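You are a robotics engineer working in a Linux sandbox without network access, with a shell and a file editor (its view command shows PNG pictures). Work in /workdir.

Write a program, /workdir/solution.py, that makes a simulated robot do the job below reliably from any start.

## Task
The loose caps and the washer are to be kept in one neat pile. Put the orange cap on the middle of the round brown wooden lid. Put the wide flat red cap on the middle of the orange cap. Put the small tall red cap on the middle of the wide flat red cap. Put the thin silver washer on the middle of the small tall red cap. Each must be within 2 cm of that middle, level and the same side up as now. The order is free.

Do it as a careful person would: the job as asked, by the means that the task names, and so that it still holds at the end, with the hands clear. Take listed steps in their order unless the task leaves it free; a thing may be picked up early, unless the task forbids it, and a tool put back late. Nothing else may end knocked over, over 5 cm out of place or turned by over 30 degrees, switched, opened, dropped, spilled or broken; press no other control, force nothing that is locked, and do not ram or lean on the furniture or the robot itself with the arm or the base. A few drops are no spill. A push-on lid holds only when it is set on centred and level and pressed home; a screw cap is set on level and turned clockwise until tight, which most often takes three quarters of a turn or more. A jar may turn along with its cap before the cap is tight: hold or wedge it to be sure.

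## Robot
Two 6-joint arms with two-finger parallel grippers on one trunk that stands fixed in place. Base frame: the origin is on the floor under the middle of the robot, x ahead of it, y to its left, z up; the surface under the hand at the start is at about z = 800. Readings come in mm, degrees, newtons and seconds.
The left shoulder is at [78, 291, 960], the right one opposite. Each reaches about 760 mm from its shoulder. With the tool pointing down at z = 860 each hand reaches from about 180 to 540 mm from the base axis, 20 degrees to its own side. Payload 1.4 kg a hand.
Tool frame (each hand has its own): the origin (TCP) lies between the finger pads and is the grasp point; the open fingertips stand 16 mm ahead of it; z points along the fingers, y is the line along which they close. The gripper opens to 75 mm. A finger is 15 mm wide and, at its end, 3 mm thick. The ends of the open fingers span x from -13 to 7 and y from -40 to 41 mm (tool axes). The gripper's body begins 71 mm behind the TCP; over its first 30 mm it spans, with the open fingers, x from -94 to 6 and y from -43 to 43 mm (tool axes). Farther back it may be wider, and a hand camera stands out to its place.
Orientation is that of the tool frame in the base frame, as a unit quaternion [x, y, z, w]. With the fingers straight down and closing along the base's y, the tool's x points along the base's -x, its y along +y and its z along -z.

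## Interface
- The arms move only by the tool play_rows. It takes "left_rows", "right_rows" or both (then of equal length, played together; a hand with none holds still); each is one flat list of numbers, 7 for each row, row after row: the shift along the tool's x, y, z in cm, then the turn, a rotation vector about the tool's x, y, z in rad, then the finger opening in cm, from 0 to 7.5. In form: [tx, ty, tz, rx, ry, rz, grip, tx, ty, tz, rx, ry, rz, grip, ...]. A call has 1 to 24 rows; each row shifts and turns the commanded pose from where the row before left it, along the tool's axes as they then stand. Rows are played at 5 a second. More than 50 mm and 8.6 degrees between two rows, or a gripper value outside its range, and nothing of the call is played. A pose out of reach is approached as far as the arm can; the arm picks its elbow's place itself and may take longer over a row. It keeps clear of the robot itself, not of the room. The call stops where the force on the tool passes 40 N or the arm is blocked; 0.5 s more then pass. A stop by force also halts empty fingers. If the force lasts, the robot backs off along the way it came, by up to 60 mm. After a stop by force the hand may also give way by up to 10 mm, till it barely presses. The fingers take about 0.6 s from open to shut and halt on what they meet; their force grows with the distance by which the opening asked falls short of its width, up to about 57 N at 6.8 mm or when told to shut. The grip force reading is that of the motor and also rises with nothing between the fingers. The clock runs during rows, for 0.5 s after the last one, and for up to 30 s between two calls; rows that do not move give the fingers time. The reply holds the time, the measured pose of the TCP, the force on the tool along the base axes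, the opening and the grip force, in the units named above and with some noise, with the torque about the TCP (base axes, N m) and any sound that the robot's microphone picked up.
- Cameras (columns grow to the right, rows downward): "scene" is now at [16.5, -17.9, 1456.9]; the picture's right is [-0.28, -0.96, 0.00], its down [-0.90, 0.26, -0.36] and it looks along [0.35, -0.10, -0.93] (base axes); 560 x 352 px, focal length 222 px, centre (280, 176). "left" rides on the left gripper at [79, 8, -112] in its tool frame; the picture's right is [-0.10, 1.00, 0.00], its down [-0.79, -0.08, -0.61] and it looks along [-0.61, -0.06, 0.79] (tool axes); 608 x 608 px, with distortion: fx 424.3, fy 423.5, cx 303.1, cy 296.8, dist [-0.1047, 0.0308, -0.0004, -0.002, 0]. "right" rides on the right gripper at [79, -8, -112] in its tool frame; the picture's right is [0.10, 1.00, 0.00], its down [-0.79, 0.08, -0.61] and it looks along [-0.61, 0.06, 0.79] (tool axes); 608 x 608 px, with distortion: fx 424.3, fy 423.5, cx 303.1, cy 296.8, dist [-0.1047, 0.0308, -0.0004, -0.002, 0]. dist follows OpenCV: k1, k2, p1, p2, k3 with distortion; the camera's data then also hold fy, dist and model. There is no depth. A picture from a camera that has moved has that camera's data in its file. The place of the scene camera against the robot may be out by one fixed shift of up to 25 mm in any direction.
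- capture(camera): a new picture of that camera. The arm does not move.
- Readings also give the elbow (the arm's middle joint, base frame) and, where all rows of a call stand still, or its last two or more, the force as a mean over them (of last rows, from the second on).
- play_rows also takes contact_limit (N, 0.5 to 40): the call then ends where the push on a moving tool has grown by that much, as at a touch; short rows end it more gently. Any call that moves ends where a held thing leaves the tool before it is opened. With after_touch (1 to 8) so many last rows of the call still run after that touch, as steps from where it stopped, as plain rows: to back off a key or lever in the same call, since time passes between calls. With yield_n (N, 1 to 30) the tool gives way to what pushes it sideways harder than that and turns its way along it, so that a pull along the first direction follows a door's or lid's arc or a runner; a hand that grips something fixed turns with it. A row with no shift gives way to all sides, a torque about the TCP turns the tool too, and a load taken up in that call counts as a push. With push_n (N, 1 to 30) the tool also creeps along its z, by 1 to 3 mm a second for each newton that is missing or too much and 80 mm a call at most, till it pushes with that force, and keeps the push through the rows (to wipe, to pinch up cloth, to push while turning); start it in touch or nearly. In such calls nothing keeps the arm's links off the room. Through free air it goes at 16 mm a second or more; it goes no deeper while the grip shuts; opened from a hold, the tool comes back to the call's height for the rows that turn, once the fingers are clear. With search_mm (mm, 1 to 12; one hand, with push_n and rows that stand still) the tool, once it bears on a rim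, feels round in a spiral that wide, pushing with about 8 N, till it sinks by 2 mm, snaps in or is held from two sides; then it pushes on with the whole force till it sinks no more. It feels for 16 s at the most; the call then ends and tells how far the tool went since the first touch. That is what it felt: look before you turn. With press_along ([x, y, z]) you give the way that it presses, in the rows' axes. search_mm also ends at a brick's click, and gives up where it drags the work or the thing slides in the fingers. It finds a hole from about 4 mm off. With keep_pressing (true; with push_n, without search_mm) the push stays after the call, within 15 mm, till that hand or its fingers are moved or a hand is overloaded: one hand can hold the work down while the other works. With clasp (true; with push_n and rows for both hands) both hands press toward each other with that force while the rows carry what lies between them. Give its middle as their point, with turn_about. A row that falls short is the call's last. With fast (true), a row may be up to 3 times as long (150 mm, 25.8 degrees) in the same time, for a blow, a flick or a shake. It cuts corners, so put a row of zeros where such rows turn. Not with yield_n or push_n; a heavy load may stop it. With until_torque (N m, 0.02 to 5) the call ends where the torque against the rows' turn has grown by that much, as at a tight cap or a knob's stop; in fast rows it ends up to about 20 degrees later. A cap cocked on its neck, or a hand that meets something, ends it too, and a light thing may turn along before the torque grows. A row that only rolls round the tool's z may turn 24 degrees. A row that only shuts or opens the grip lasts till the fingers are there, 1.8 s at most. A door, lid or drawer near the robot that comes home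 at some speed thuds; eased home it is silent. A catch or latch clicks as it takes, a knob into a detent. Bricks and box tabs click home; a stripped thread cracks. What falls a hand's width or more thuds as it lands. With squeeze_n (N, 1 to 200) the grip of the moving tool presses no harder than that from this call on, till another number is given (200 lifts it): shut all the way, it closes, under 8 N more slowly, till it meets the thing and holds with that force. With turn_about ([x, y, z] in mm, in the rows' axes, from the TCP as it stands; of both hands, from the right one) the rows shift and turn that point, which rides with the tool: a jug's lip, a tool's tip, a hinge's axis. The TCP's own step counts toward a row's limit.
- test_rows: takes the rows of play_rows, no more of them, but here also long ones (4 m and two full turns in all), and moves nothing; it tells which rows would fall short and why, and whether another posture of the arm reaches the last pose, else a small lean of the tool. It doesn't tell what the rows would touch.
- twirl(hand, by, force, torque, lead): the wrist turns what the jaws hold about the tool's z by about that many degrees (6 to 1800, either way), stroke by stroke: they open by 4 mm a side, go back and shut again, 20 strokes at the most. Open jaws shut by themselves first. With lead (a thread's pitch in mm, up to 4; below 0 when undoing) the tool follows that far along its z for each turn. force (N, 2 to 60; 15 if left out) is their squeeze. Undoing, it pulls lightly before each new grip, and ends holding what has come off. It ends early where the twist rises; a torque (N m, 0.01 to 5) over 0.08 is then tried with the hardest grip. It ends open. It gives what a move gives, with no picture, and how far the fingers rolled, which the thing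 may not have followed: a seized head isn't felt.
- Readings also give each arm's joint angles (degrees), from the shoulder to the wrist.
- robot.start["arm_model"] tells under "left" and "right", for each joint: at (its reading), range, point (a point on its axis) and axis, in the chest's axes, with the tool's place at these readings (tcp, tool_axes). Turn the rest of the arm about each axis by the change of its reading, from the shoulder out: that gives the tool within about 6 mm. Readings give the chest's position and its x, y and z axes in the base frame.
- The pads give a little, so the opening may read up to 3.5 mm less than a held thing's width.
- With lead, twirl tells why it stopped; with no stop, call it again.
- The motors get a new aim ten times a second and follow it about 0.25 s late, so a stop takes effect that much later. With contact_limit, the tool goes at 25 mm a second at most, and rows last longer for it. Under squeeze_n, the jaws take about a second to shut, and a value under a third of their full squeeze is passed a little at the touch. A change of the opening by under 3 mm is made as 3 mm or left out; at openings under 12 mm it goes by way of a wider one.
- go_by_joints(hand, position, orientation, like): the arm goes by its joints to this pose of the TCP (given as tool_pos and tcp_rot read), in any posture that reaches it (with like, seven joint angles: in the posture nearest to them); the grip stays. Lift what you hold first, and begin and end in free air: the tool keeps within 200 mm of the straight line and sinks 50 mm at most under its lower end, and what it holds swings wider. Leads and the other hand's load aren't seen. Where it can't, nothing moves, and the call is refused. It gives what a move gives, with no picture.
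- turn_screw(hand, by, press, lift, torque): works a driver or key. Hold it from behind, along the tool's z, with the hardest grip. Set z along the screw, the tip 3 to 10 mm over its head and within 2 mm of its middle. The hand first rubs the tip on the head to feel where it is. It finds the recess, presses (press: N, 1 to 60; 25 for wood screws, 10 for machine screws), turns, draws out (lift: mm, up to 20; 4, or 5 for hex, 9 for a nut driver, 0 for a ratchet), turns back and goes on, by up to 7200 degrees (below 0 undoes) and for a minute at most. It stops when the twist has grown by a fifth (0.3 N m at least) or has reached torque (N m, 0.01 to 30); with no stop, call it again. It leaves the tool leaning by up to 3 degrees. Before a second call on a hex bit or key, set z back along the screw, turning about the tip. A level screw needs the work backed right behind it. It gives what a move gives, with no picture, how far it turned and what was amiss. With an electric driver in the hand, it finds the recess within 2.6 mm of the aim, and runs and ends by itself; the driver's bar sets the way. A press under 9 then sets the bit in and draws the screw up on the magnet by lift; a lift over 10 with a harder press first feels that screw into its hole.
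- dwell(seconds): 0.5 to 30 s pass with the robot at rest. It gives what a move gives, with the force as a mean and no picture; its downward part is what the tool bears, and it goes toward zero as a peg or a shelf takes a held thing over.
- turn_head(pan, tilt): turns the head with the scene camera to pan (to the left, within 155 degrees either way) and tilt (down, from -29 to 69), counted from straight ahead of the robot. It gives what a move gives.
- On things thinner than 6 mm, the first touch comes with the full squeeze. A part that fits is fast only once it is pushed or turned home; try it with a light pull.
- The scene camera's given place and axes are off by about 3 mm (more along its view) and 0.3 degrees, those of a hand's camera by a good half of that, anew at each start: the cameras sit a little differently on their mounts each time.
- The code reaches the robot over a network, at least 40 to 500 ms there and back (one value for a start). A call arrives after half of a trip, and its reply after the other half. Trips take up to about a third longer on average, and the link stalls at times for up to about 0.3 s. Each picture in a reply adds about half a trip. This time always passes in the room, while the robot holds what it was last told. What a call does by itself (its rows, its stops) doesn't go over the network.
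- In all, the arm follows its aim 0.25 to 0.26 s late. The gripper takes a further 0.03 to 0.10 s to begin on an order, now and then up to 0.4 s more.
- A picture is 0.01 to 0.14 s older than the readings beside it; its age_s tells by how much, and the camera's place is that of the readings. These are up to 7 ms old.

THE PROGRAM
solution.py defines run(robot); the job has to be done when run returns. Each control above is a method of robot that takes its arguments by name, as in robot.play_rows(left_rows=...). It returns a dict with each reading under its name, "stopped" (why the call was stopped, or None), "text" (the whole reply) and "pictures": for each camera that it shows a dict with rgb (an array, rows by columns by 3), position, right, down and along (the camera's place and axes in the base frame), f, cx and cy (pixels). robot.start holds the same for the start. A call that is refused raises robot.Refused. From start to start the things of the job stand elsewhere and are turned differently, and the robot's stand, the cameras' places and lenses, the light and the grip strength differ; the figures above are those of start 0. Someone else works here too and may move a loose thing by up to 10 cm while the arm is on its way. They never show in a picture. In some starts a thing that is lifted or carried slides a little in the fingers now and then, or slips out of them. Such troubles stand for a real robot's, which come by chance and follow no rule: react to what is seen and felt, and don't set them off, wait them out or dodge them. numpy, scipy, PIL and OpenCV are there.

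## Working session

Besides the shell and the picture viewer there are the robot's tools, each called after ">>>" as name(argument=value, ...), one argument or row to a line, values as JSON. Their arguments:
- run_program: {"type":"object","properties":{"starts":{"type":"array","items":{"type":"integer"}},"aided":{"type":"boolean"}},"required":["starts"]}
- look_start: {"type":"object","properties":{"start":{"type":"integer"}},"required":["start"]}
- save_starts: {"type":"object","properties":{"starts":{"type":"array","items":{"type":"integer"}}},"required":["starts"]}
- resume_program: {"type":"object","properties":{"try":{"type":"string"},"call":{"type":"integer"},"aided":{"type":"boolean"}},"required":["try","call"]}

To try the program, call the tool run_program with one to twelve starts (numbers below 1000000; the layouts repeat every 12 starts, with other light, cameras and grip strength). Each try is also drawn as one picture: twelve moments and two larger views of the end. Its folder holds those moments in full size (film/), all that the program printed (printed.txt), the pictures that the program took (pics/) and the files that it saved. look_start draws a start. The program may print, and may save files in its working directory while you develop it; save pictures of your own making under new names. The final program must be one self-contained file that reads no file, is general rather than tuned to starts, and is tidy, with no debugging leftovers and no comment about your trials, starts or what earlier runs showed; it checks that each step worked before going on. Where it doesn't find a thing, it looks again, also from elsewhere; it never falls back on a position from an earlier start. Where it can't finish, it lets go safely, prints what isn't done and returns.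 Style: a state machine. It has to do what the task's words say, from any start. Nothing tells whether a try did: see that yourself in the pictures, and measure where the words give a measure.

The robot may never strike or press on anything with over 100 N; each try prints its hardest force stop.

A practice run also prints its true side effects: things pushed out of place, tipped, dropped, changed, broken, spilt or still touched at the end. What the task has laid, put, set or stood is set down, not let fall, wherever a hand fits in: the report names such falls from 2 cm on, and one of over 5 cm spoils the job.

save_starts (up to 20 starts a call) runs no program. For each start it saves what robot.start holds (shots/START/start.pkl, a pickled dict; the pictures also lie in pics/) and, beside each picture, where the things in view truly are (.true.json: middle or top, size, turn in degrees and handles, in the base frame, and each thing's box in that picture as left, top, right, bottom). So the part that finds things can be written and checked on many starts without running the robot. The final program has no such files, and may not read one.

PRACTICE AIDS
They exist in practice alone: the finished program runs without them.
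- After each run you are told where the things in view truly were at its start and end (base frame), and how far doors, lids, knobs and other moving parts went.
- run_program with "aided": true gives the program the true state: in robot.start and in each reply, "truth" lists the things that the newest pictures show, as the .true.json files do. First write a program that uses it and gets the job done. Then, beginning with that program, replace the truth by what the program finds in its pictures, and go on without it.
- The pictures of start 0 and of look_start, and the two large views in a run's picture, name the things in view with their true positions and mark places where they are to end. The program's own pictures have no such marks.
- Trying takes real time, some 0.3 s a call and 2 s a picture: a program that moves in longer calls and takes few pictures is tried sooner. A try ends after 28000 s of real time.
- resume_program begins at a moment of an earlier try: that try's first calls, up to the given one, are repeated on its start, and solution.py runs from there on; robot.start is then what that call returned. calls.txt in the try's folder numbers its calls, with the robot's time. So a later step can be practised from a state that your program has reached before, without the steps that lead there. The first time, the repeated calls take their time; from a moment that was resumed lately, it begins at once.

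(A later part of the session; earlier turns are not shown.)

```bash
cd /workdir; ls dev runs; cat dev/a_head.py; cat dev/b_vision.py
```

```text
dev:
a_head.py
b_vision.py
build.sh
c_arm.py
clean.py
colors.py
common.py
d_job.py
kin.py
m1.png
m2.png
mean_left.png
mean_right.png
mont.py
per.py
rep.py
t1.py
t10.py
t11.py
t12.py
t13.py
t14.py
t15.py
t16.py
t17.py
t18.py
t19.py
t2.py
t3.py
t4.py
t5.py
t6.py
t7.py
t8.py
t9.py
tip_left0.png
tip_left1.png
tip_right0.png
tip_right1.png
tl.py
v1
views.pkl
vis.py
z_rec.py

runs:
002_start0
003_start1
003_start10
003_start2
003_start7
004_start2
004_start4
005_start0
006_start0
007_start0
007_start1
007_start2
007_start3
008_start10
008_start11
008_start4
008_start5
008_start6
008_start7
008_start8
008_start9
009_start100
009_start101
009_start102
009_start103
009_start104
009_start105
009_start106
009_start107
009_start108
009_start109
009_start110
009_start111
010_start100
010_start103
010_start108
010_start110
011_start0
011_start1
011_start10
011_start2
011_start6
011_start9
"""Pile three caps and a washer on the wooden lid.

The head camera says roughly where things are. The camera on the working hand
then measures each thing against the fingers, because the arm's own readings
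are some millimetres and degrees off. A state machine picks, carries, sets down
and inspects one thing after the other, and looks again after any mishap.

The washer can only be held by its thin edge and must not turn over, so it is
never lifted high: the tall cap is set down beside it, the washer is laid on
the cap there, and the two go on the pile together.

Units are millimetres and the base frame, unless a name says otherwise.
A thing's place is its "foot": the middle of its underside.
"""
from collections import Counter, defaultdict
from contextlib import suppress
from dataclasses import dataclass
from enum import Enum, auto
from functools import partial

import cv2
import numpy as np
from scipy.ndimage import map_coordinates
from scipy.optimize import least_squares
from scipy.spatial import cKDTree
from scipy.spatial.transform import Rotation

UP = np.array([0.0, 0.0, 1.0])
BENCH_Z = 800.0
WORK_MIDDLE = np.array([425.0, 0.0, BENCH_Z])
WORK_REACH = (245.0, 450.0)      # things are looked for this far around the middle
SPOT_REACH = (125.0, 330.0)      # and may be put down this far around it
SIDES = {"left": 1, "right": -1}
FULL_OPENING = 75.0


# ------------------------------------------------------------------ the things

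@dataclass(frozen=True)
class Thing:
    """An upright round thing, and how it is to be handled."""
    name: str
    colour: str
    radius: float
    height: float
    bevel: float = 0.0        # rounding of the upper edge
    underside: float = 0.0    # height from which its outline shows
    hole: float = 0.0         # radius of the hole in its middle
    roughness: float = 0.15   # how far the outline strays from a circle
    tip_height: float = 0.0   # fingertips over the bench when it is gripped there
    hover: float = 14.0       # height over its goal at which it is lined up
    margin: float = 8.0       # room between each open finger and the thing
    squeeze: float = 18.0     # grip force in newtons
    give: float = 0.2         # how far that force bends its outline

    @property
    def opening(self):
        return min(FULL_OPENING, 2 * (self.radius + self.margin))

    @property
    def profile(self):
        """Rows of (radius, height) along the wall, from below."""
        wall = np.linspace(self.underside, self.height - self.bevel, 7)[:-1]
        arc = np.linspace(0, np.pi / 2, 5)
        return np.r_[np.c_[np.full_like(wall, self.radius), wall],
                     np.c_[self.radius + self.bevel * (np.cos(arc) - 1),
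                           self.height + self.bevel * (np.sin(arc) - 1)]]


LID = Thing("wooden lid", "wood", 64.5, 38.0, bevel=4.0, underside=20.0, roughness=2.0)
ORANGE = Thing("orange cap", "orange", 32.8, 45.0, bevel=5.5, tip_height=14.0, squeeze=11.0, give=1.0)
FLAT = Thing("wide flat red cap", "red", 26.0, 12.3, bevel=1.0, margin=9.0)
TALL = Thing("small tall red cap", "red", 20.0, 22.0, bevel=2.0, tip_height=3.5, margin=9.0)
WASHER = Thing("washer", "silver", 12.0, 2.5, underside=2.5, hole=6.3, hover=9.0, squeeze=10.0)
PILE = (LID, ORANGE, FLAT, TALL, WASHER)
BASE = dict(zip(PILE[1:], PILE))
ORDER = (ORANGE, FLAT, WASHER, TALL)


def unit(vectors):
    return vectors / np.linalg.norm(vectors, axis=-1, keepdims=True)


def turn(rotation_vector):
    return Rotation.from_rotvec(rotation_vector).as_matrix()


def turn_between(start, end):
    """The rotation vector, in base axes, that takes one attitude to another."""
    return Rotation.from_matrix(end @ np.swapaxes(start, -1, -2)).as_rotvec()


def apart(a, b):
    """Horizontal distance between points."""
    return np.linalg.norm((a - b)[..., :2], axis=-1)


def on_bench(foot):
    return foot[2] < BENCH_Z + 11


# -------------------------------------------------------------------- pictures

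def sample(image, pixels):
    return map_coordinates(image, [pixels[..., 1], pixels[..., 0]], order=1, mode="nearest")


def grow(mask, pixels):
    return cv2.dilate(mask.astype(np.uint8), np.ones((2 * pixels + 1,) * 2, np.uint8)) > 0


def bench_grid(middle, reach, step):
    half_x, half_y = np.broadcast_to(reach, 2)
    x, y = np.meshgrid(np.arange(-half_x, half_x + step / 2, step),
                       np.arange(-half_y, half_y + step / 2, step))
    return middle + np.stack([x, y, np.zeros_like(x)], axis=-1)


class View:
    """A picture with its camera's pose, and its colours against the grey bench."""

    def __init__(self, picture):
        self.focal = np.array([picture["f"], picture.get("fy", picture["f"])], float)
        self.centre = np.array([picture["cx"], picture["cy"]], float)
        self.dist = np.array(picture.get("dist", np.zeros(5)), float)
        self.pos = np.array(picture["position"], float)
        axes = np.array([picture[axis] for axis in ("right", "down", "along")], float)
        self.rot = Rotation.from_matrix(axes.T).as_matrix()
        self.rgb = cv2.GaussianBlur(picture["rgb"].astype(np.float32), (0, 0), 0.6) + 1
        self.hidden = np.zeros(self.rgb.shape[:2], bool)

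    def balance(self):
        """Scales the colours so that the bench is (1, 1, 1), and sorts them."""
        pixels = self.project(bench_grid(WORK_MIDDLE, WORK_REACH, 4.0))
        u, v = pixels[self.sees(pixels)].round().astype(int).T
        bench = self.rgb[v, u] if len(u) > 200 else self.rgb[~self.hidden]
        bench = bench[np.ptp(np.log(bench), axis=1) <= np.quantile(np.ptp(np.log(bench), axis=1), 0.7)]
        overexposed = np.clip((self.rgb[..., 0] - 235) / 20, 0, 1)
        self.rgb /= np.median(bench / bench[:, 1:2], axis=0) * np.median(bench[:, 1])
        restored = self.rgb.copy()
        restored[..., 0] *= 1 + 0.22 * overexposed
        hue, self.saturation, value = cv2.split(cv2.cvtColor(restored, cv2.COLOR_RGB2HSV))
        hue = (hue + 180) % 360 - 180
        vivid = (self.saturation > 0.52) | ((self.saturation > 0.36) & (value > 1.65))
        masks = {"red": (hue > -14) & (hue < 14) & (self.saturation > 0.38),
                 "orange": (hue >= 14) & (hue < 55) & vivid,
                 "wood": (hue >= 12) & (hue < 36) & (self.saturation > 0.21) & ~vivid}
        self.signals = {colour: cv2.GaussianBlur(mask.astype(np.float32), (0, 0), 0.7)
                        for colour, mask in masks.items()}
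        self.signals["silver"] = 4 * np.log(self.rgb.min(axis=2) + 0.05)
        return self

    def project(self, points):
        local = (points - self.pos) @ self.rot
        x, y = np.moveaxis(local[..., :2] / np.maximum(local[..., 2:], 1.0), -1, 0).clip(-3, 3)
        k1, k2, p1, p2, k3 = self.dist
        r2 = np.minimum(x * x + y * y, 2.5)
        radial = 1 + r2 * (k1 + r2 * (k2 + r2 * k3))
        bent = np.stack([x * radial + 2 * p1 * x * y + p2 * (r2 + 2 * x * x),
                         y * radial + 2 * p2 * x * y + p1 * (r2 + 2 * y * y)], axis=-1)
        return bent * self.focal + self.centre

    def rays(self, pixels):
        plain = ((pixels - self.centre) / self.focal).reshape(-1, 1, 2)
        plain = cv2.undistortPoints(plain, np.eye(3), self.dist).reshape(-1, 2)
        return unit(np.c_[plain, np.ones(len(plain))] @ self.rot.T)

    def sees(self, pixels, covered=None):
        rows, columns = self.hidden.shape
        u, v = np.moveaxis(pixels.round().astype(int), -1, 0)
        inside = (u > 0) & (v > 0) & (u < columns - 1) & (v < rows - 1)
        hidden = self.hidden if covered is None else self.hidden | covered
        return inside & ~hidden[v * inside, u * inside]

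    def pixels_per_mm(self, point):
        return self.focal[0] / np.linalg.norm(point - self.pos)

    def shadow(self, bodies, pad=4):
        """The pixels covered by convex bodies, each given by its corner points."""
        mask = np.zeros(self.hidden.shape, np.uint8)
        for points in bodies:
            cv2.fillConvexPoly(mask, cv2.convexHull(self.project(points).round().astype(np.int32)), 1)
        return grow(mask, pad)


class HandView(View):
    """A picture from a hand's camera, which knows where that hand's fingers are."""

    # Finger points are (x, outward from the pad, z) in the tool frame.
    FINGER = np.array([(x, out, z) for x, z, thick in
                       ((-6, 16, 3), (6, 16, 3), (13, -58, 27), (-52, -48, 20))
                       for out in (0, thick)], float)
    FINGER_OUTLINE = np.array([(-27, 0, -15), (-18, 0, 0), (-7, 0, 12), (5.5, 0, 15.7),
                               (7, 2.5, 14), (7, 5, 0), (7, 7, -10)], float)
    BODY = np.array([(x, y, z) for x in (-94, 8) for y in (-75, 75) for z in (-54, -75)], float)

    def __init__(self, picture, tool_pos, tool_rot, tilt, mount_shift, opening):
        super().__init__(picture)
        self.tool_pos, self.tool_rot, self.opening = tool_pos, tool_rot, opening
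        self.pos = self.pos + tool_rot @ mount_shift
        self.retilt(tilt)
        self.hidden = self.shadow([self.on_finger(self.FINGER, side) for side in (-1, 1)]
                                  + [self.tool_pos + self.BODY @ self.tool_rot.T])

    def retilt(self, tilt):
        self.pos = self.tool_pos + tilt @ (self.pos - self.tool_pos)
        self.rot, self.tool_rot = tilt @ self.rot, tilt @ self.tool_rot

    def on_finger(self, points, side):
        points = (points + (0, self.opening / 2, 0)) * (1, side, 1)
        return self.tool_pos + points @ self.tool_rot.T

    def mount_error(self):
        """The shift of the camera (tool axes) that puts the fingers where they show."""
        dark = np.log(self.rgb.mean(axis=2))
        shifts = bench_grid(np.zeros(3), 11, 0.5)[..., :2].reshape(-1, 2)
        score = np.zeros(len(shifts))
        for side in (-1, 1):
            corners = self.project(self.on_finger(self.FINGER_OUTLINE, side))
            for a, b in zip(corners, corners[1:]):
                outward = side * unit(b - a)[::-1] * (1, -1)
                line = np.linspace(a, b, 6) + shifts[:, None]
                step = sample(dark, line + 1.5 * outward) - sample(dark, line - 1.5 * outward)
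                score += np.abs(np.clip(step, -0.1, 0.25).mean(axis=1))
        shift = shifts[score.argmax()] / self.pixels_per_mm(self.tool_pos + 10 * self.tool_rot[:, 2])
        return -self.tool_rot.T @ self.rot[:, :2] @ shift


# -------------------------------------------------------------- finding things

def surface(thing, foot, axes=np.eye(3), profile=None):
    """Points on the wall of a thing."""
    profile = thing.profile if profile is None else profile
    angle = np.linspace(0, 2 * np.pi, 72, endpoint=False)
    rings = [np.c_[r * np.cos(angle), r * np.sin(angle), np.full_like(angle, z)] for r, z in profile]
    return foot + np.concatenate(rings) @ axes.T


def outline(view, points, count=72):
    """Evenly spaced pixels around a convex body, with their outward normals."""
    hull = cv2.convexHull(view.project(points).astype(np.float32))[:, 0].astype(float)
    hull = np.r_[hull, hull[:1]]
    length = np.r_[0, np.cumsum(np.linalg.norm(np.diff(hull, axis=0), axis=1))]
    along = np.linspace(0, length[-1], count, endpoint=False)
    pixels = np.c_[np.interp(along, length, hull[:, 0]), np.interp(along, length, hull[:, 1])]
    tangents = np.roll(pixels, -1, axis=0) - np.roll(pixels, 1, axis=0) + 1e-9
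    normals = unit(tangents)[:, ::-1] * (1, -1)
    return pixels, normals * np.sign(np.sum(normals * (pixels - pixels.mean(axis=0))))


def trace_edge(view, signal, pixels, normals, span, covered):
    """Moves outline pixels along their normals to where the signal falls.

    Returns the edge pixels found and the number of pixels that were in sight.
    """
    steps = np.arange(-span, span + 0.1, 0.5)
    lines = pixels[:, None] + steps[:, None] * normals[:, None]
    gap = 1.5 * normals[:, None]
    fall = sample(signal, lines - gap) - sample(signal, lines + gap)
    best = np.argmax(fall * (1 - 0.4 * (steps / span) ** 2), axis=1)
    rows = np.arange(len(pixels))
    edges = lines[rows, best]
    in_sight = view.sees(pixels + 2 * normals, covered) & view.sees(pixels - 2 * normals, covered)
    found = in_sight & (fall[rows, best] > 0.35) & view.sees(edges, covered)
    edges, normals = edges[found], normals[found]

    across = edges[:, None] + np.linspace(-3, 3, 13)[:, None] * normals[:, None]
    colours = np.stack([sample(view.rgb[..., c], across) for c in range(3)], axis=-1)
    colours -= colours[:, -1:]
    share = np.sum(colours * colours[:, :1], axis=2) / (np.sum(colours[:, :1] ** 2, axis=2) + 1e-6)
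    share = share.clip(0, 1)
    offset = (share[:, 1:] + share[:, :-1]).sum(axis=1) / 4 - 3
    return edges + offset[:, None] * normals, in_sight.sum()


def passing_distance(origin, rays, foot, axes, profile):
    """How far each ray passes outside the wall of a thing."""
    origin, rays = (origin - foot) @ axes, rays @ axes
    length = (profile[:, 1] - origin[2]) / np.minimum(rays[:, 2:], -0.02)
    spots = origin[:2] + length[..., None] * rays[:, None, :2]
    radius = np.linalg.norm(spots, axis=2) + 1e-9
    radial = np.einsum("nkj,nj->nk", spots, rays[:, :2]) / radius
    return np.min((radius - profile[:, 0]) * np.sqrt(np.maximum(1 - radial ** 2, 0.02)), axis=1)


@dataclass
class Sighting:
    foot: np.ndarray
    seen: float      # share of the whole outline that lies on an edge
    agreed: float    # share of the outline in sight that lies on an edge

    @property
    def good(self):
        return self.seen > 0.24 and self.agreed > 0.7


def fit(view, thing, guess, leeway, covered=None, axes=np.eye(3), span=5.0, slack=0.0):
    """Fits a thing's outline to the picture, starting from a guess of its foot.

    leeway is how far the guess may be off along each of the axes; span is how
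    far from the guessed outline the first edges are looked for; slack is how
    far the thing may be bent out of shape.
    """
    rims = [(thing.profile, 1)]
    if thing.hole:
        rims.append((np.array([[thing.hole, thing.height]]), -1))
    scale = view.pixels_per_mm(guess)
    noise = thing.roughness + slack + 0.4 / scale
    foot, count = np.array(guess, float), 72 * len(rims)
    for width in (span, span / 2, span / 4, 0):
        traced, in_sight = [], 0
        for profile, outward in rims:
            pixels, normals = outline(view, surface(thing, foot, axes, profile))
            edges, visible = trace_edge(view, view.signals[thing.colour], pixels, outward * normals,
                                        (width + 3 * noise) * scale, covered)
            in_sight += visible
            if len(edges):
                traced.append((view.rays(edges), profile))
        if sum(len(rays) for rays, _ in traced) < 12:
            return Sighting(foot, 0.0, 0.0)

        def misses(place):
            return np.concatenate([passing_distance(view.pos, rays, place, axes, profile)
                                   for rays, profile in traced])

        def residuals(place):
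            soft = 2 * noise + width / 3
            robust = soft * np.arcsinh(misses(place) / soft) / noise
            return np.r_[robust / 3, (place - guess) @ axes / leeway]

        foot = foot + least_squares(lambda shift: residuals(foot + shift), np.zeros(3), max_nfev=8).x
    on_edge = np.sum(np.abs(misses(foot)) < 2.5 * noise)
    return Sighting(foot, on_edge / count, on_edge / max(in_sight, 1))


def candidates(view, thing, middle, reach, covered=None, count=4):
    """The feet, at the height of middle, where the picture looks most like the thing."""
    signal = view.signals[thing.colour]
    feet = bench_grid(middle, reach, 2.0 if thing.hole else 3.0).reshape(-1, 3)
    tops = view.project(feet + thing.height * UP)
    likely = view.sees(tops)
    if not thing.hole:
        coloured = signal > 0.5 if covered is None else (signal > 0.5) | covered
        coloured = grow(coloured, int(0.2 * thing.radius * view.pixels_per_mm(middle)) + 2)
        likely &= sample(coloured.astype(np.float32), tops) > 0.5
    feet, tops = feet[likely], tops[likely]

    band = (thing.radius - thing.hole) / 2 if thing.hole else 1.5 + 0.12 * thing.radius
    score, weight = np.zeros(len(feet)), np.zeros(len(feet))
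    for angle in np.linspace(0, 2 * np.pi, 16, endpoint=False):
        outward = np.array([np.cos(angle), np.sin(angle), 0])
        far_side = (feet - view.pos) @ outward + thing.radius > 0
        rim = feet + np.where(far_side, thing.height, thing.underside)[:, None] * UP
        inner = view.project(rim + (thing.radius - band) * outward)
        outer = view.project(rim + (thing.radius + band) * outward)
        around = sample(signal, outer)
        if thing.hole:
            around = np.maximum(around, sample(signal, tops))
        visible = view.sees(inner, covered) & view.sees(outer, covered)
        score += visible * np.clip(sample(signal, inner) - around, -1, 1)
        weight += visible
    score /= np.maximum(weight, 11)

    best = []
    while len(best) < count and len(feet) and score.max() > 0.3:
        best.append((feet[score.argmax()], score.max()))
        score[np.linalg.norm(feet - best[-1][0], axis=1) < thing.radius] = 0
    return best


def locate(view, thing, middle, reach, covered=None, height_leeway=8.0):
    """The foot of the thing within reach of middle and at about its height, or None."""
    for guess, _ in candidates(view, thing, middle, reach, covered):
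        sighting = fit(view, thing, guess, (50, 50, height_leeway), covered)
        if sighting.good and abs(sighting.foot[2] - middle[2]) < 3 * height_leeway:
            return sighting.foot
    return None


def find_clutter(view, covered):
    """Points of the work area that do not look like the bare bench."""
    grey = (50 * np.log(view.rgb.mean(axis=2)) + 150).clip(0, 255).astype(np.uint8)
    odd = (view.saturation > 0.25) | (cv2.absdiff(grey, cv2.medianBlur(grey, 31)) > 22)
    grid = bench_grid(WORK_MIDDLE, WORK_REACH, 4.0).reshape(-1, 3)
    return grid[sample((odd & ~covered).astype(np.float32), view.project(grid)) > 0.5]


# --------------------------------------------------------- the hand's true tilt

def bench_texture(view, grid):
    """The grain of the bench as seen from above, and where it is in sight."""
    pixels = view.project(grid)
    valid = view.sees(pixels, grow(view.saturation > 0.27, 4)) & (unit(view.pos - grid)[..., 2] > 0.33)
    weight = valid.astype(np.float32)
    grey = np.log(sample(view.rgb.mean(axis=2), pixels) + 0.1) * weight

    def smooth(sigma):
        return cv2.GaussianBlur(grey, (0, 0), sigma) / (cv2.GaussianBlur(weight, (0, 0), sigma) + 1e-6)

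    return (smooth(1) - smooth(6)) * weight, valid


def match_bench(first, second, middle, step=0.6, half=20, span=22):
    """Pairs of places at which two views show the same patch of the bench."""
    grid = bench_grid(middle, 156, step)
    (grain_1, valid_1), (grain_2, valid_2) = bench_texture(first, grid), bench_texture(second, grid)
    border, pairs = half + span, []
    for i in range(border, len(grid) - border, half):
        for j in range(border, len(grid) - border, half):
            patch = np.s_[i - half:i + half + 1, j - half:j + half + 1]
            if valid_1[patch].mean() < 0.9 or valid_2[patch].mean() < 0.97:
                continue
            area = grain_1[i - border:i + border + 1, j - border:j + border + 1]
            alike = cv2.matchTemplate(area, grain_2[patch], cv2.TM_CCOEFF_NORMED)
            _, peak, _, (u, v) = cv2.minMaxLoc(alike)
            if peak > 0.5 and 0 < u < 2 * span and 0 < v < 2 * span:
                before, after = alike[[v, v - 1], [u - 1, u]], alike[[v, v + 1], [u + 1, u]]
                shift = np.array([u, v]) - span + (before - after) / (2 * (before + after) - 4 * peak - 1e-9)
                pairs.append((grid[i, j] + step * np.r_[shift, 0], grid[i, j]))
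    return np.array(pairs)


def measure_tilt(first, second, middle):
    """The turn about the base's x and y that the second view lacks, with its covariance.

    Only with the right tilt do two views of the level bench lie on each other.
    Returns None where they show too little of it.
    """
    pairs = match_bench(first, second, middle)
    if len(pairs) < 25:
        return None

    def landing(view, places, tilt, shift=0):
        origin = view.tool_pos + tilt @ (view.pos - view.tool_pos) + shift
        rays = (places - view.pos) @ tilt.T
        return (origin + rays * (middle[2] - origin[2]) / rays[:, 2:])[:, :2]

    def gaps(x):
        tilt = turn([x[0], x[1], 0])
        return landing(first, pairs[:, 0], turn(x[2:5]) @ tilt, x[5:]) - landing(second, pairs[:, 1], tilt)

    leeway = np.array([0.1, 0.1, 0.02, 0.02, 0.02, 4, 4, 4])
    x, weights = np.zeros(8), np.ones((len(pairs), 1))
    for tolerance in (4, 2, 1, 0.5, 0.3, 0.25):
        result = least_squares(lambda x: np.r_[(gaps(x) * weights).ravel() / 0.3, x / leeway],
                               x, x_scale=leeway, max_nfev=4)
        x = result.x
        errors = np.linalg.norm(gaps(x), axis=1)
        weights = 1 / (1 + (errors[:, None] / tolerance) ** 2)
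    if np.sum(errors < 0.5) < max(20, len(pairs) / 2):
        return None
    return x[:2], np.linalg.inv(result.jac.T @ result.jac)[:2, :2]
```

```bash
cd /workdir; cat dev/c_arm.py
```

```text
# -------------------------------------------------------------------- the arms

class Mishap(Exception):
    """A step went otherwise than planned."""


def attitude(yaw, lean):
    """Fingers down, facing yaw and leaning that way by lean (degrees)."""
    return Rotation.from_euler("ZY", [yaw, 180 - lean], degrees=True).as_matrix()


def heading(rot):
    """The horizontal direction in which the hand and its camera face."""
    return unit(np.cross(rot[:, 1], UP))


def level_axes(rot):
    """Columns: ahead of the hand, across it (the fingers close this way) and up."""
    return np.array([heading(rot), np.cross(UP, heading(rot)), UP]).T


class Chain:
    """An arm's kinematics, for many poses at once."""

    SEED = np.radians([0, 35, 105, 45, 90, 0])

    def __init__(self, start, side):
        model = start["arm_model"][side]
        chest, axes = np.array(start["chest position"]), np.array(start["chest axes"])
        self.used = np.any(model["axis"], axis=1)
        self.rest = np.radians(model["at"])[self.used]
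        self.low, self.high = np.radians(model["range"])[self.used].T
        self.points = chest + np.array(model["point"])[self.used] @ axes
        self.axes = unit(np.array(model["axis"])[self.used] @ axes)
        self.tcp = chest + np.array(model["tcp"]) @ axes
        self.rot = Rotation.from_matrix((np.array(model["tool_axes"]) @ axes).T).as_matrix()

    def forward(self, angles):
        """Tool positions and attitudes, and each joint's shift and turn of the tool."""
        rot, shift = np.tile(np.eye(3), (len(angles), 1, 1)), np.zeros((len(angles), 3))
        axes, points = [], []
        for axis, point, angle in zip(self.axes, self.points, (angles - self.rest).T):
            axes.append(rot @ axis)
            points.append(rot @ point + shift)
            rot = rot @ turn(np.outer(angle, axis))
            shift = points[-1] - rot @ point
        pos, axes = rot @ self.tcp + shift, np.stack(axes, axis=1)
        return pos, rot @ self.rot, np.cross(axes, pos[:, None] - np.stack(points, axis=1)), axes

    def solve(self, positions, rots):
        """Joint angles for the poses, and by how much each falls short."""
        angles = np.tile(self.SEED, (len(positions), 1))
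        for _ in range(25):
            pos, rot, shifts, turns = self.forward(angles)
            error = np.c_[positions - pos, 200 * turn_between(rot, rots)]
            jacobian = np.concatenate([shifts, 200 * turns], axis=2)
            step = np.linalg.solve(jacobian @ jacobian.transpose(0, 2, 1) + 100 * np.eye(6),
                                   jacobian @ error[..., None])[..., 0]
            step /= np.maximum(1, np.abs(step).max(axis=1, keepdims=True) / 0.4)
            angles = np.clip(angles + step, self.low, self.high)
        return angles, np.linalg.norm(error, axis=1)


class Arm:
    """One arm with its gripper and camera. Its poses are corrected for the true tilt."""

    CAMERA = np.array([79.0, 8.0, -112.0])
    FRICTION_LAG = np.radians([0.22, 0.5, 0.42, 0.3, 0.22, 0.25])
    FEELING_STEP = 3.5

    def __init__(self, robot, side):
        self.robot, self.side, self.sign = robot, side, SIDES[side]
        self.chain = Chain(robot.start, side)
        self.offsets = np.zeros(6)                        # what each joint's reading lacks
        self.offset_spread = np.eye(6) * np.radians(2) ** 2
        self.drag = np.zeros(6)                           # -1 to 1: the way each joint was last driven
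        self.grip = FULL_OPENING
        self.read(robot.start)
        given = self.read_rot.T @ (robot.start["pictures"][side]["position"] - self.pos)
        self.mount_shift = self.CAMERA * (1, self.sign, 1) - given
        self.mount_estimates = []

    def read(self, reply):
        self.pos = np.array(reply[f"{self.side}_tool_pos"], float)
        self.read_rot = Rotation.from_quat(reply[f"{self.side}_tcp_rot"]).as_matrix()
        self.width = reply[f"{self.side}_grip_width"]
        angles = np.radians(reply[f"{self.side}_joint angles"])[self.chain.used]
        self.joint_axes = self.chain.forward(angles[None])[3][0]

    def tilt_at(self, joint_axes):
        return turn(self.offsets @ joint_axes * (1, 1, 0))

    @property
    def rot(self):
        return self.tilt_at(self.joint_axes) @ self.read_rot

    def solve(self, positions, rots):
        """Joint angles, shortfalls and attitudes to command for true attitudes."""
        angles, _ = self.chain.solve(positions, rots)
        rots = self.tilt_at(self.chain.forward(angles)[3]).transpose(0, 2, 1) @ rots
        return *self.chain.solve(positions, rots), rots

    def yaw_towards(self, point):
        x, y, _ = point - self.chain.points[0]
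        return np.degrees(np.arctan2(y, x))

    def look(self):
        picture = self.robot.capture(camera=self.side)["pictures"][self.side]
        view = HandView(picture, self.pos, self.read_rot, self.tilt_at(self.joint_axes),
                        self.mount_shift, self.width).balance()
        if self.grip > 0 and len(self.mount_estimates) < 7:
            self.mount_estimates.append(self.mount_shift + view.mount_error())
            self.mount_shift = np.median(self.mount_estimates, axis=0)
        return view

    def learn_tilt(self, earlier, view, middle):
        """Updates the joint offsets from the present view and an earlier one."""
        measured = measure_tilt(earlier, view, middle)
        if measured is None:
            return False
        error, spread = measured
        effect = self.joint_axes[:, :2].T
        prior = self.offset_spread + np.eye(6) * np.radians(0.5) ** 2
        gain = prior @ effect.T @ np.linalg.inv(effect @ prior @ effect.T + spread)
        before = self.rot
        self.offsets = self.offsets + gain @ error
        self.offset_spread = prior - gain @ effect @ prior
        for each in (earlier, view):
            each.retilt(self.rot @ before.T)
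        return True

    def play(self, steps, **options):
        """Plays rows of (shift in cm, turn), both along the tool's axes."""
        for first in range(0, len(steps), 24):
            rows = [float(value) for step in steps[first:first + 24] for value in (*step, self.grip / 10)]
            reply = self.robot.play_rows(**{f"{self.side}_rows": rows}, **options)
            self.read(reply)
            if reply["stopped"]:
                self.drag = np.zeros(6)
                raise Mishap(reply["stopped"].split(";")[0])

    def follow(self, path, speed=170.0):
        """Moves through (position, attitude) poses, leading each joint by its friction lag."""
        positions = np.array([self.pos] + [pos for pos, _ in path])
        rots = np.array([self.rot] + [rot for _, rot in path])
        turns = turn_between(rots[:-1], rots[1:])
        rows = np.maximum(np.linalg.norm(np.diff(positions, axis=0), axis=1) / (speed / 5),
                          np.degrees(np.linalg.norm(turns, axis=1)) / 5.5) + 1e-6
        marks = np.r_[0, np.cumsum(rows)]
        share = (1 - np.cos(np.linspace(0, np.pi, int(1.6 * marks[-1]) + 2))) / 2
        index = np.interp(share * marks[-1], marks, np.arange(len(marks)))
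        leg = np.minimum(index.astype(int), len(path) - 1)
        part = (index - leg)[:, None]
        positions = positions[leg] + part * (positions[leg + 1] - positions[leg])
        angles, _, rots = self.solve(positions, turn(part * turns[leg]) @ rots[leg])

        drags = [self.drag]
        for change in np.diff(angles, axis=0):
            drags.append(np.clip(drags[-1] + change / np.radians(0.12), -1, 1))
        self.drag = drags[-1]
        lead = (np.array(drags) * self.FRICTION_LAG)[:, None]
        _, _, joint_shifts, joint_turns = self.chain.forward(angles)
        positions = positions + (lead @ joint_shifts)[:, 0]
        rots = turn((lead @ joint_turns)[:, 0]) @ rots
        self.play([np.r_[(positions[i + 1] - positions[i]) @ rots[i] / 10,
                         turn_between(rots[i], rots[i + 1]) @ rots[i]] for i in range(len(rots) - 1)])

    def is_over(self, point):
        """Whether the hand is near enough over a point to go straight down to it."""
        ahead, across, _ = np.abs((point - self.pos) @ level_axes(self.rot))
        return ahead < 4 and across < 2

    def rise(self, by, speed=80.0):
        self.follow([(self.pos + by * UP, self.rot)], speed)

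    def ease(self, by):
        """Takes back a push that goes so many millimetres beyond a touch."""
        self.play([np.r_[by * UP @ self.read_rot / 10, np.zeros(3)]])

    def feel_down(self, lowest, press):
        """Lowers the hand in short steps till it stalls; tells whether it did above lowest.

        The joints' friction drowns the force reading, so the travel tells of the
        touch: the hand has to fall behind its aim by press millimetres.
        """
        aim = self.pos[2]
        while self.pos[2] > lowest and aim > lowest - 15:
            before = self.pos[2]
            self.rise(-self.FEELING_STEP)
            aim = min(aim, before) - self.FEELING_STEP
            if before - self.pos[2] < self.FEELING_STEP / 2 and self.pos[2] - aim > press:
                self.ease(self.pos[2] - aim)
                return True
        return False

    def lower(self, pos, rot):
        """Goes down to a pose that has to be free."""
        self.follow([(pos, rot)], speed=50)
        if self.feel_down(pos[2] + 3, press=3.5):
            raise Mishap("the fingers met something on the way down")

    def open(self, width):
        self.grip = min(width, FULL_OPENING)
        self.play([np.zeros(6)] * 4)

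    def shut(self, squeeze):
        self.grip = 0
        self.play([np.zeros(6)] * 6, squeeze_n=squeeze)

    def holds(self, thing):
        return self.grip == 0 and -8 < self.width - 2 * thing.radius < 4


# -------------------------------------------------------------------- planning

LEANS = np.arange(0, 41, 5)
YAW_OFFSETS = np.arange(-90, 91, 15)


def hand_balls(opening):
    """Balls (x, y, z, radius) in the tool frame that enclose hand and camera."""
    half = opening / 2
    balls = [(86, 8, -121, 34), (40, 8, -120, 22), (-44, 25, -105, 50), (-8, half + 14, -55, 22),
             (-42, half + 12, -58, 20), (-12, half + 5, -24, 18), (-2, half + 2, 6, 10)]
    return np.array([(x, side * y, z, r) for x, y, z, r in balls for side in (-1, 1)], float)


def hand_gaps(positions, rots, opening, thing, foot):
    """Per pose and ball: how far the hand is beside and above a thing."""
    balls = hand_balls(opening)
    centres = positions[:, None] + balls[:, :3] @ rots.transpose(0, 2, 1) - foot
    return (np.linalg.norm(centres[..., :2], axis=2) - thing.radius,
            centres[..., 2] - thing.height, balls[:, 3])


def grip_point(foot, rot, tip_height):
    """Where the TCP is when the fingertips stand so high over a thing's foot."""
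    lean = np.degrees(np.arccos(min(-rot[2, 2], 1)))
    return foot + tip_height * UP - rot @ (min(0.2 * lean, 5), 0, 16)


def pick_points(thing, foot, rot, sign):
    """The TCP for the far look, the near look, just over the thing, and around it."""
    over = grip_point(foot, rot, thing.height + 10)
    return [over + rot @ (0, 45 * sign, -95), over + rot @ (0, 0, -35), over,
            grip_point(foot, rot, thing.tip_height)]


def place_points(thing, foot, rot, landmark):
    """The TCP for looking at a landmark, and with the thing over its goal, on it and let go."""
    look = grip_point(landmark, rot, thing.tip_height) - 50 * rot[:, 2] + 10 * heading(rot)
    heights = (thing.tip_height + thing.hover, thing.tip_height, thing.height + 20)
    return [look] + [grip_point(foot, rot, height) for height in heights]


def rate_attitudes(arm, points, opening, foot, obstacles):
    """Costs (inf if not possible) and attitudes, by lean and yaw, for working at foot.

    points gives the places through which the TCP has to go in an attitude.
    """
    yaws = arm.yaw_towards(foot) + YAW_OFFSETS
    rots = np.array([[attitude(yaw, lean) for yaw in yaws] for lean in LEANS])
    stations = np.array([points(rot) for rot in rots.reshape(-1, 3, 3)])
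    positions = stations.reshape(-1, 3)
    each_rot = np.repeat(rots.reshape(-1, 3, 3), stations.shape[1], axis=0)
    angles, shortfall, _ = arm.solve(positions, each_rot)

    spare = np.degrees(np.minimum(angles - arm.chain.low, arm.chain.high - angles))
    spare[:, 2] = spare[:, 2] / 3 - 4      # a nearly straight elbow has little reach left
    spare = spare.min(axis=1)
    room = np.full(len(positions), 40.0)
    for other, other_foot in obstacles:
        beside, above, radii = hand_gaps(positions, each_rot, opening, other, other_foot)
        room = np.minimum(room, (np.hypot(beside.clip(0), above.clip(0)) - radii).min(axis=1))
    cost = 2.5 * np.maximum(0, 14 - spare) + 0.02 * (40 - room) ** 2
    cost[(shortfall > 2) | (spare < 2) | (room < 2)] = np.inf
    return cost.reshape(len(LEANS), len(yaws), -1).max(axis=2) + 0.1 * np.abs(YAW_OFFSETS), rots
```

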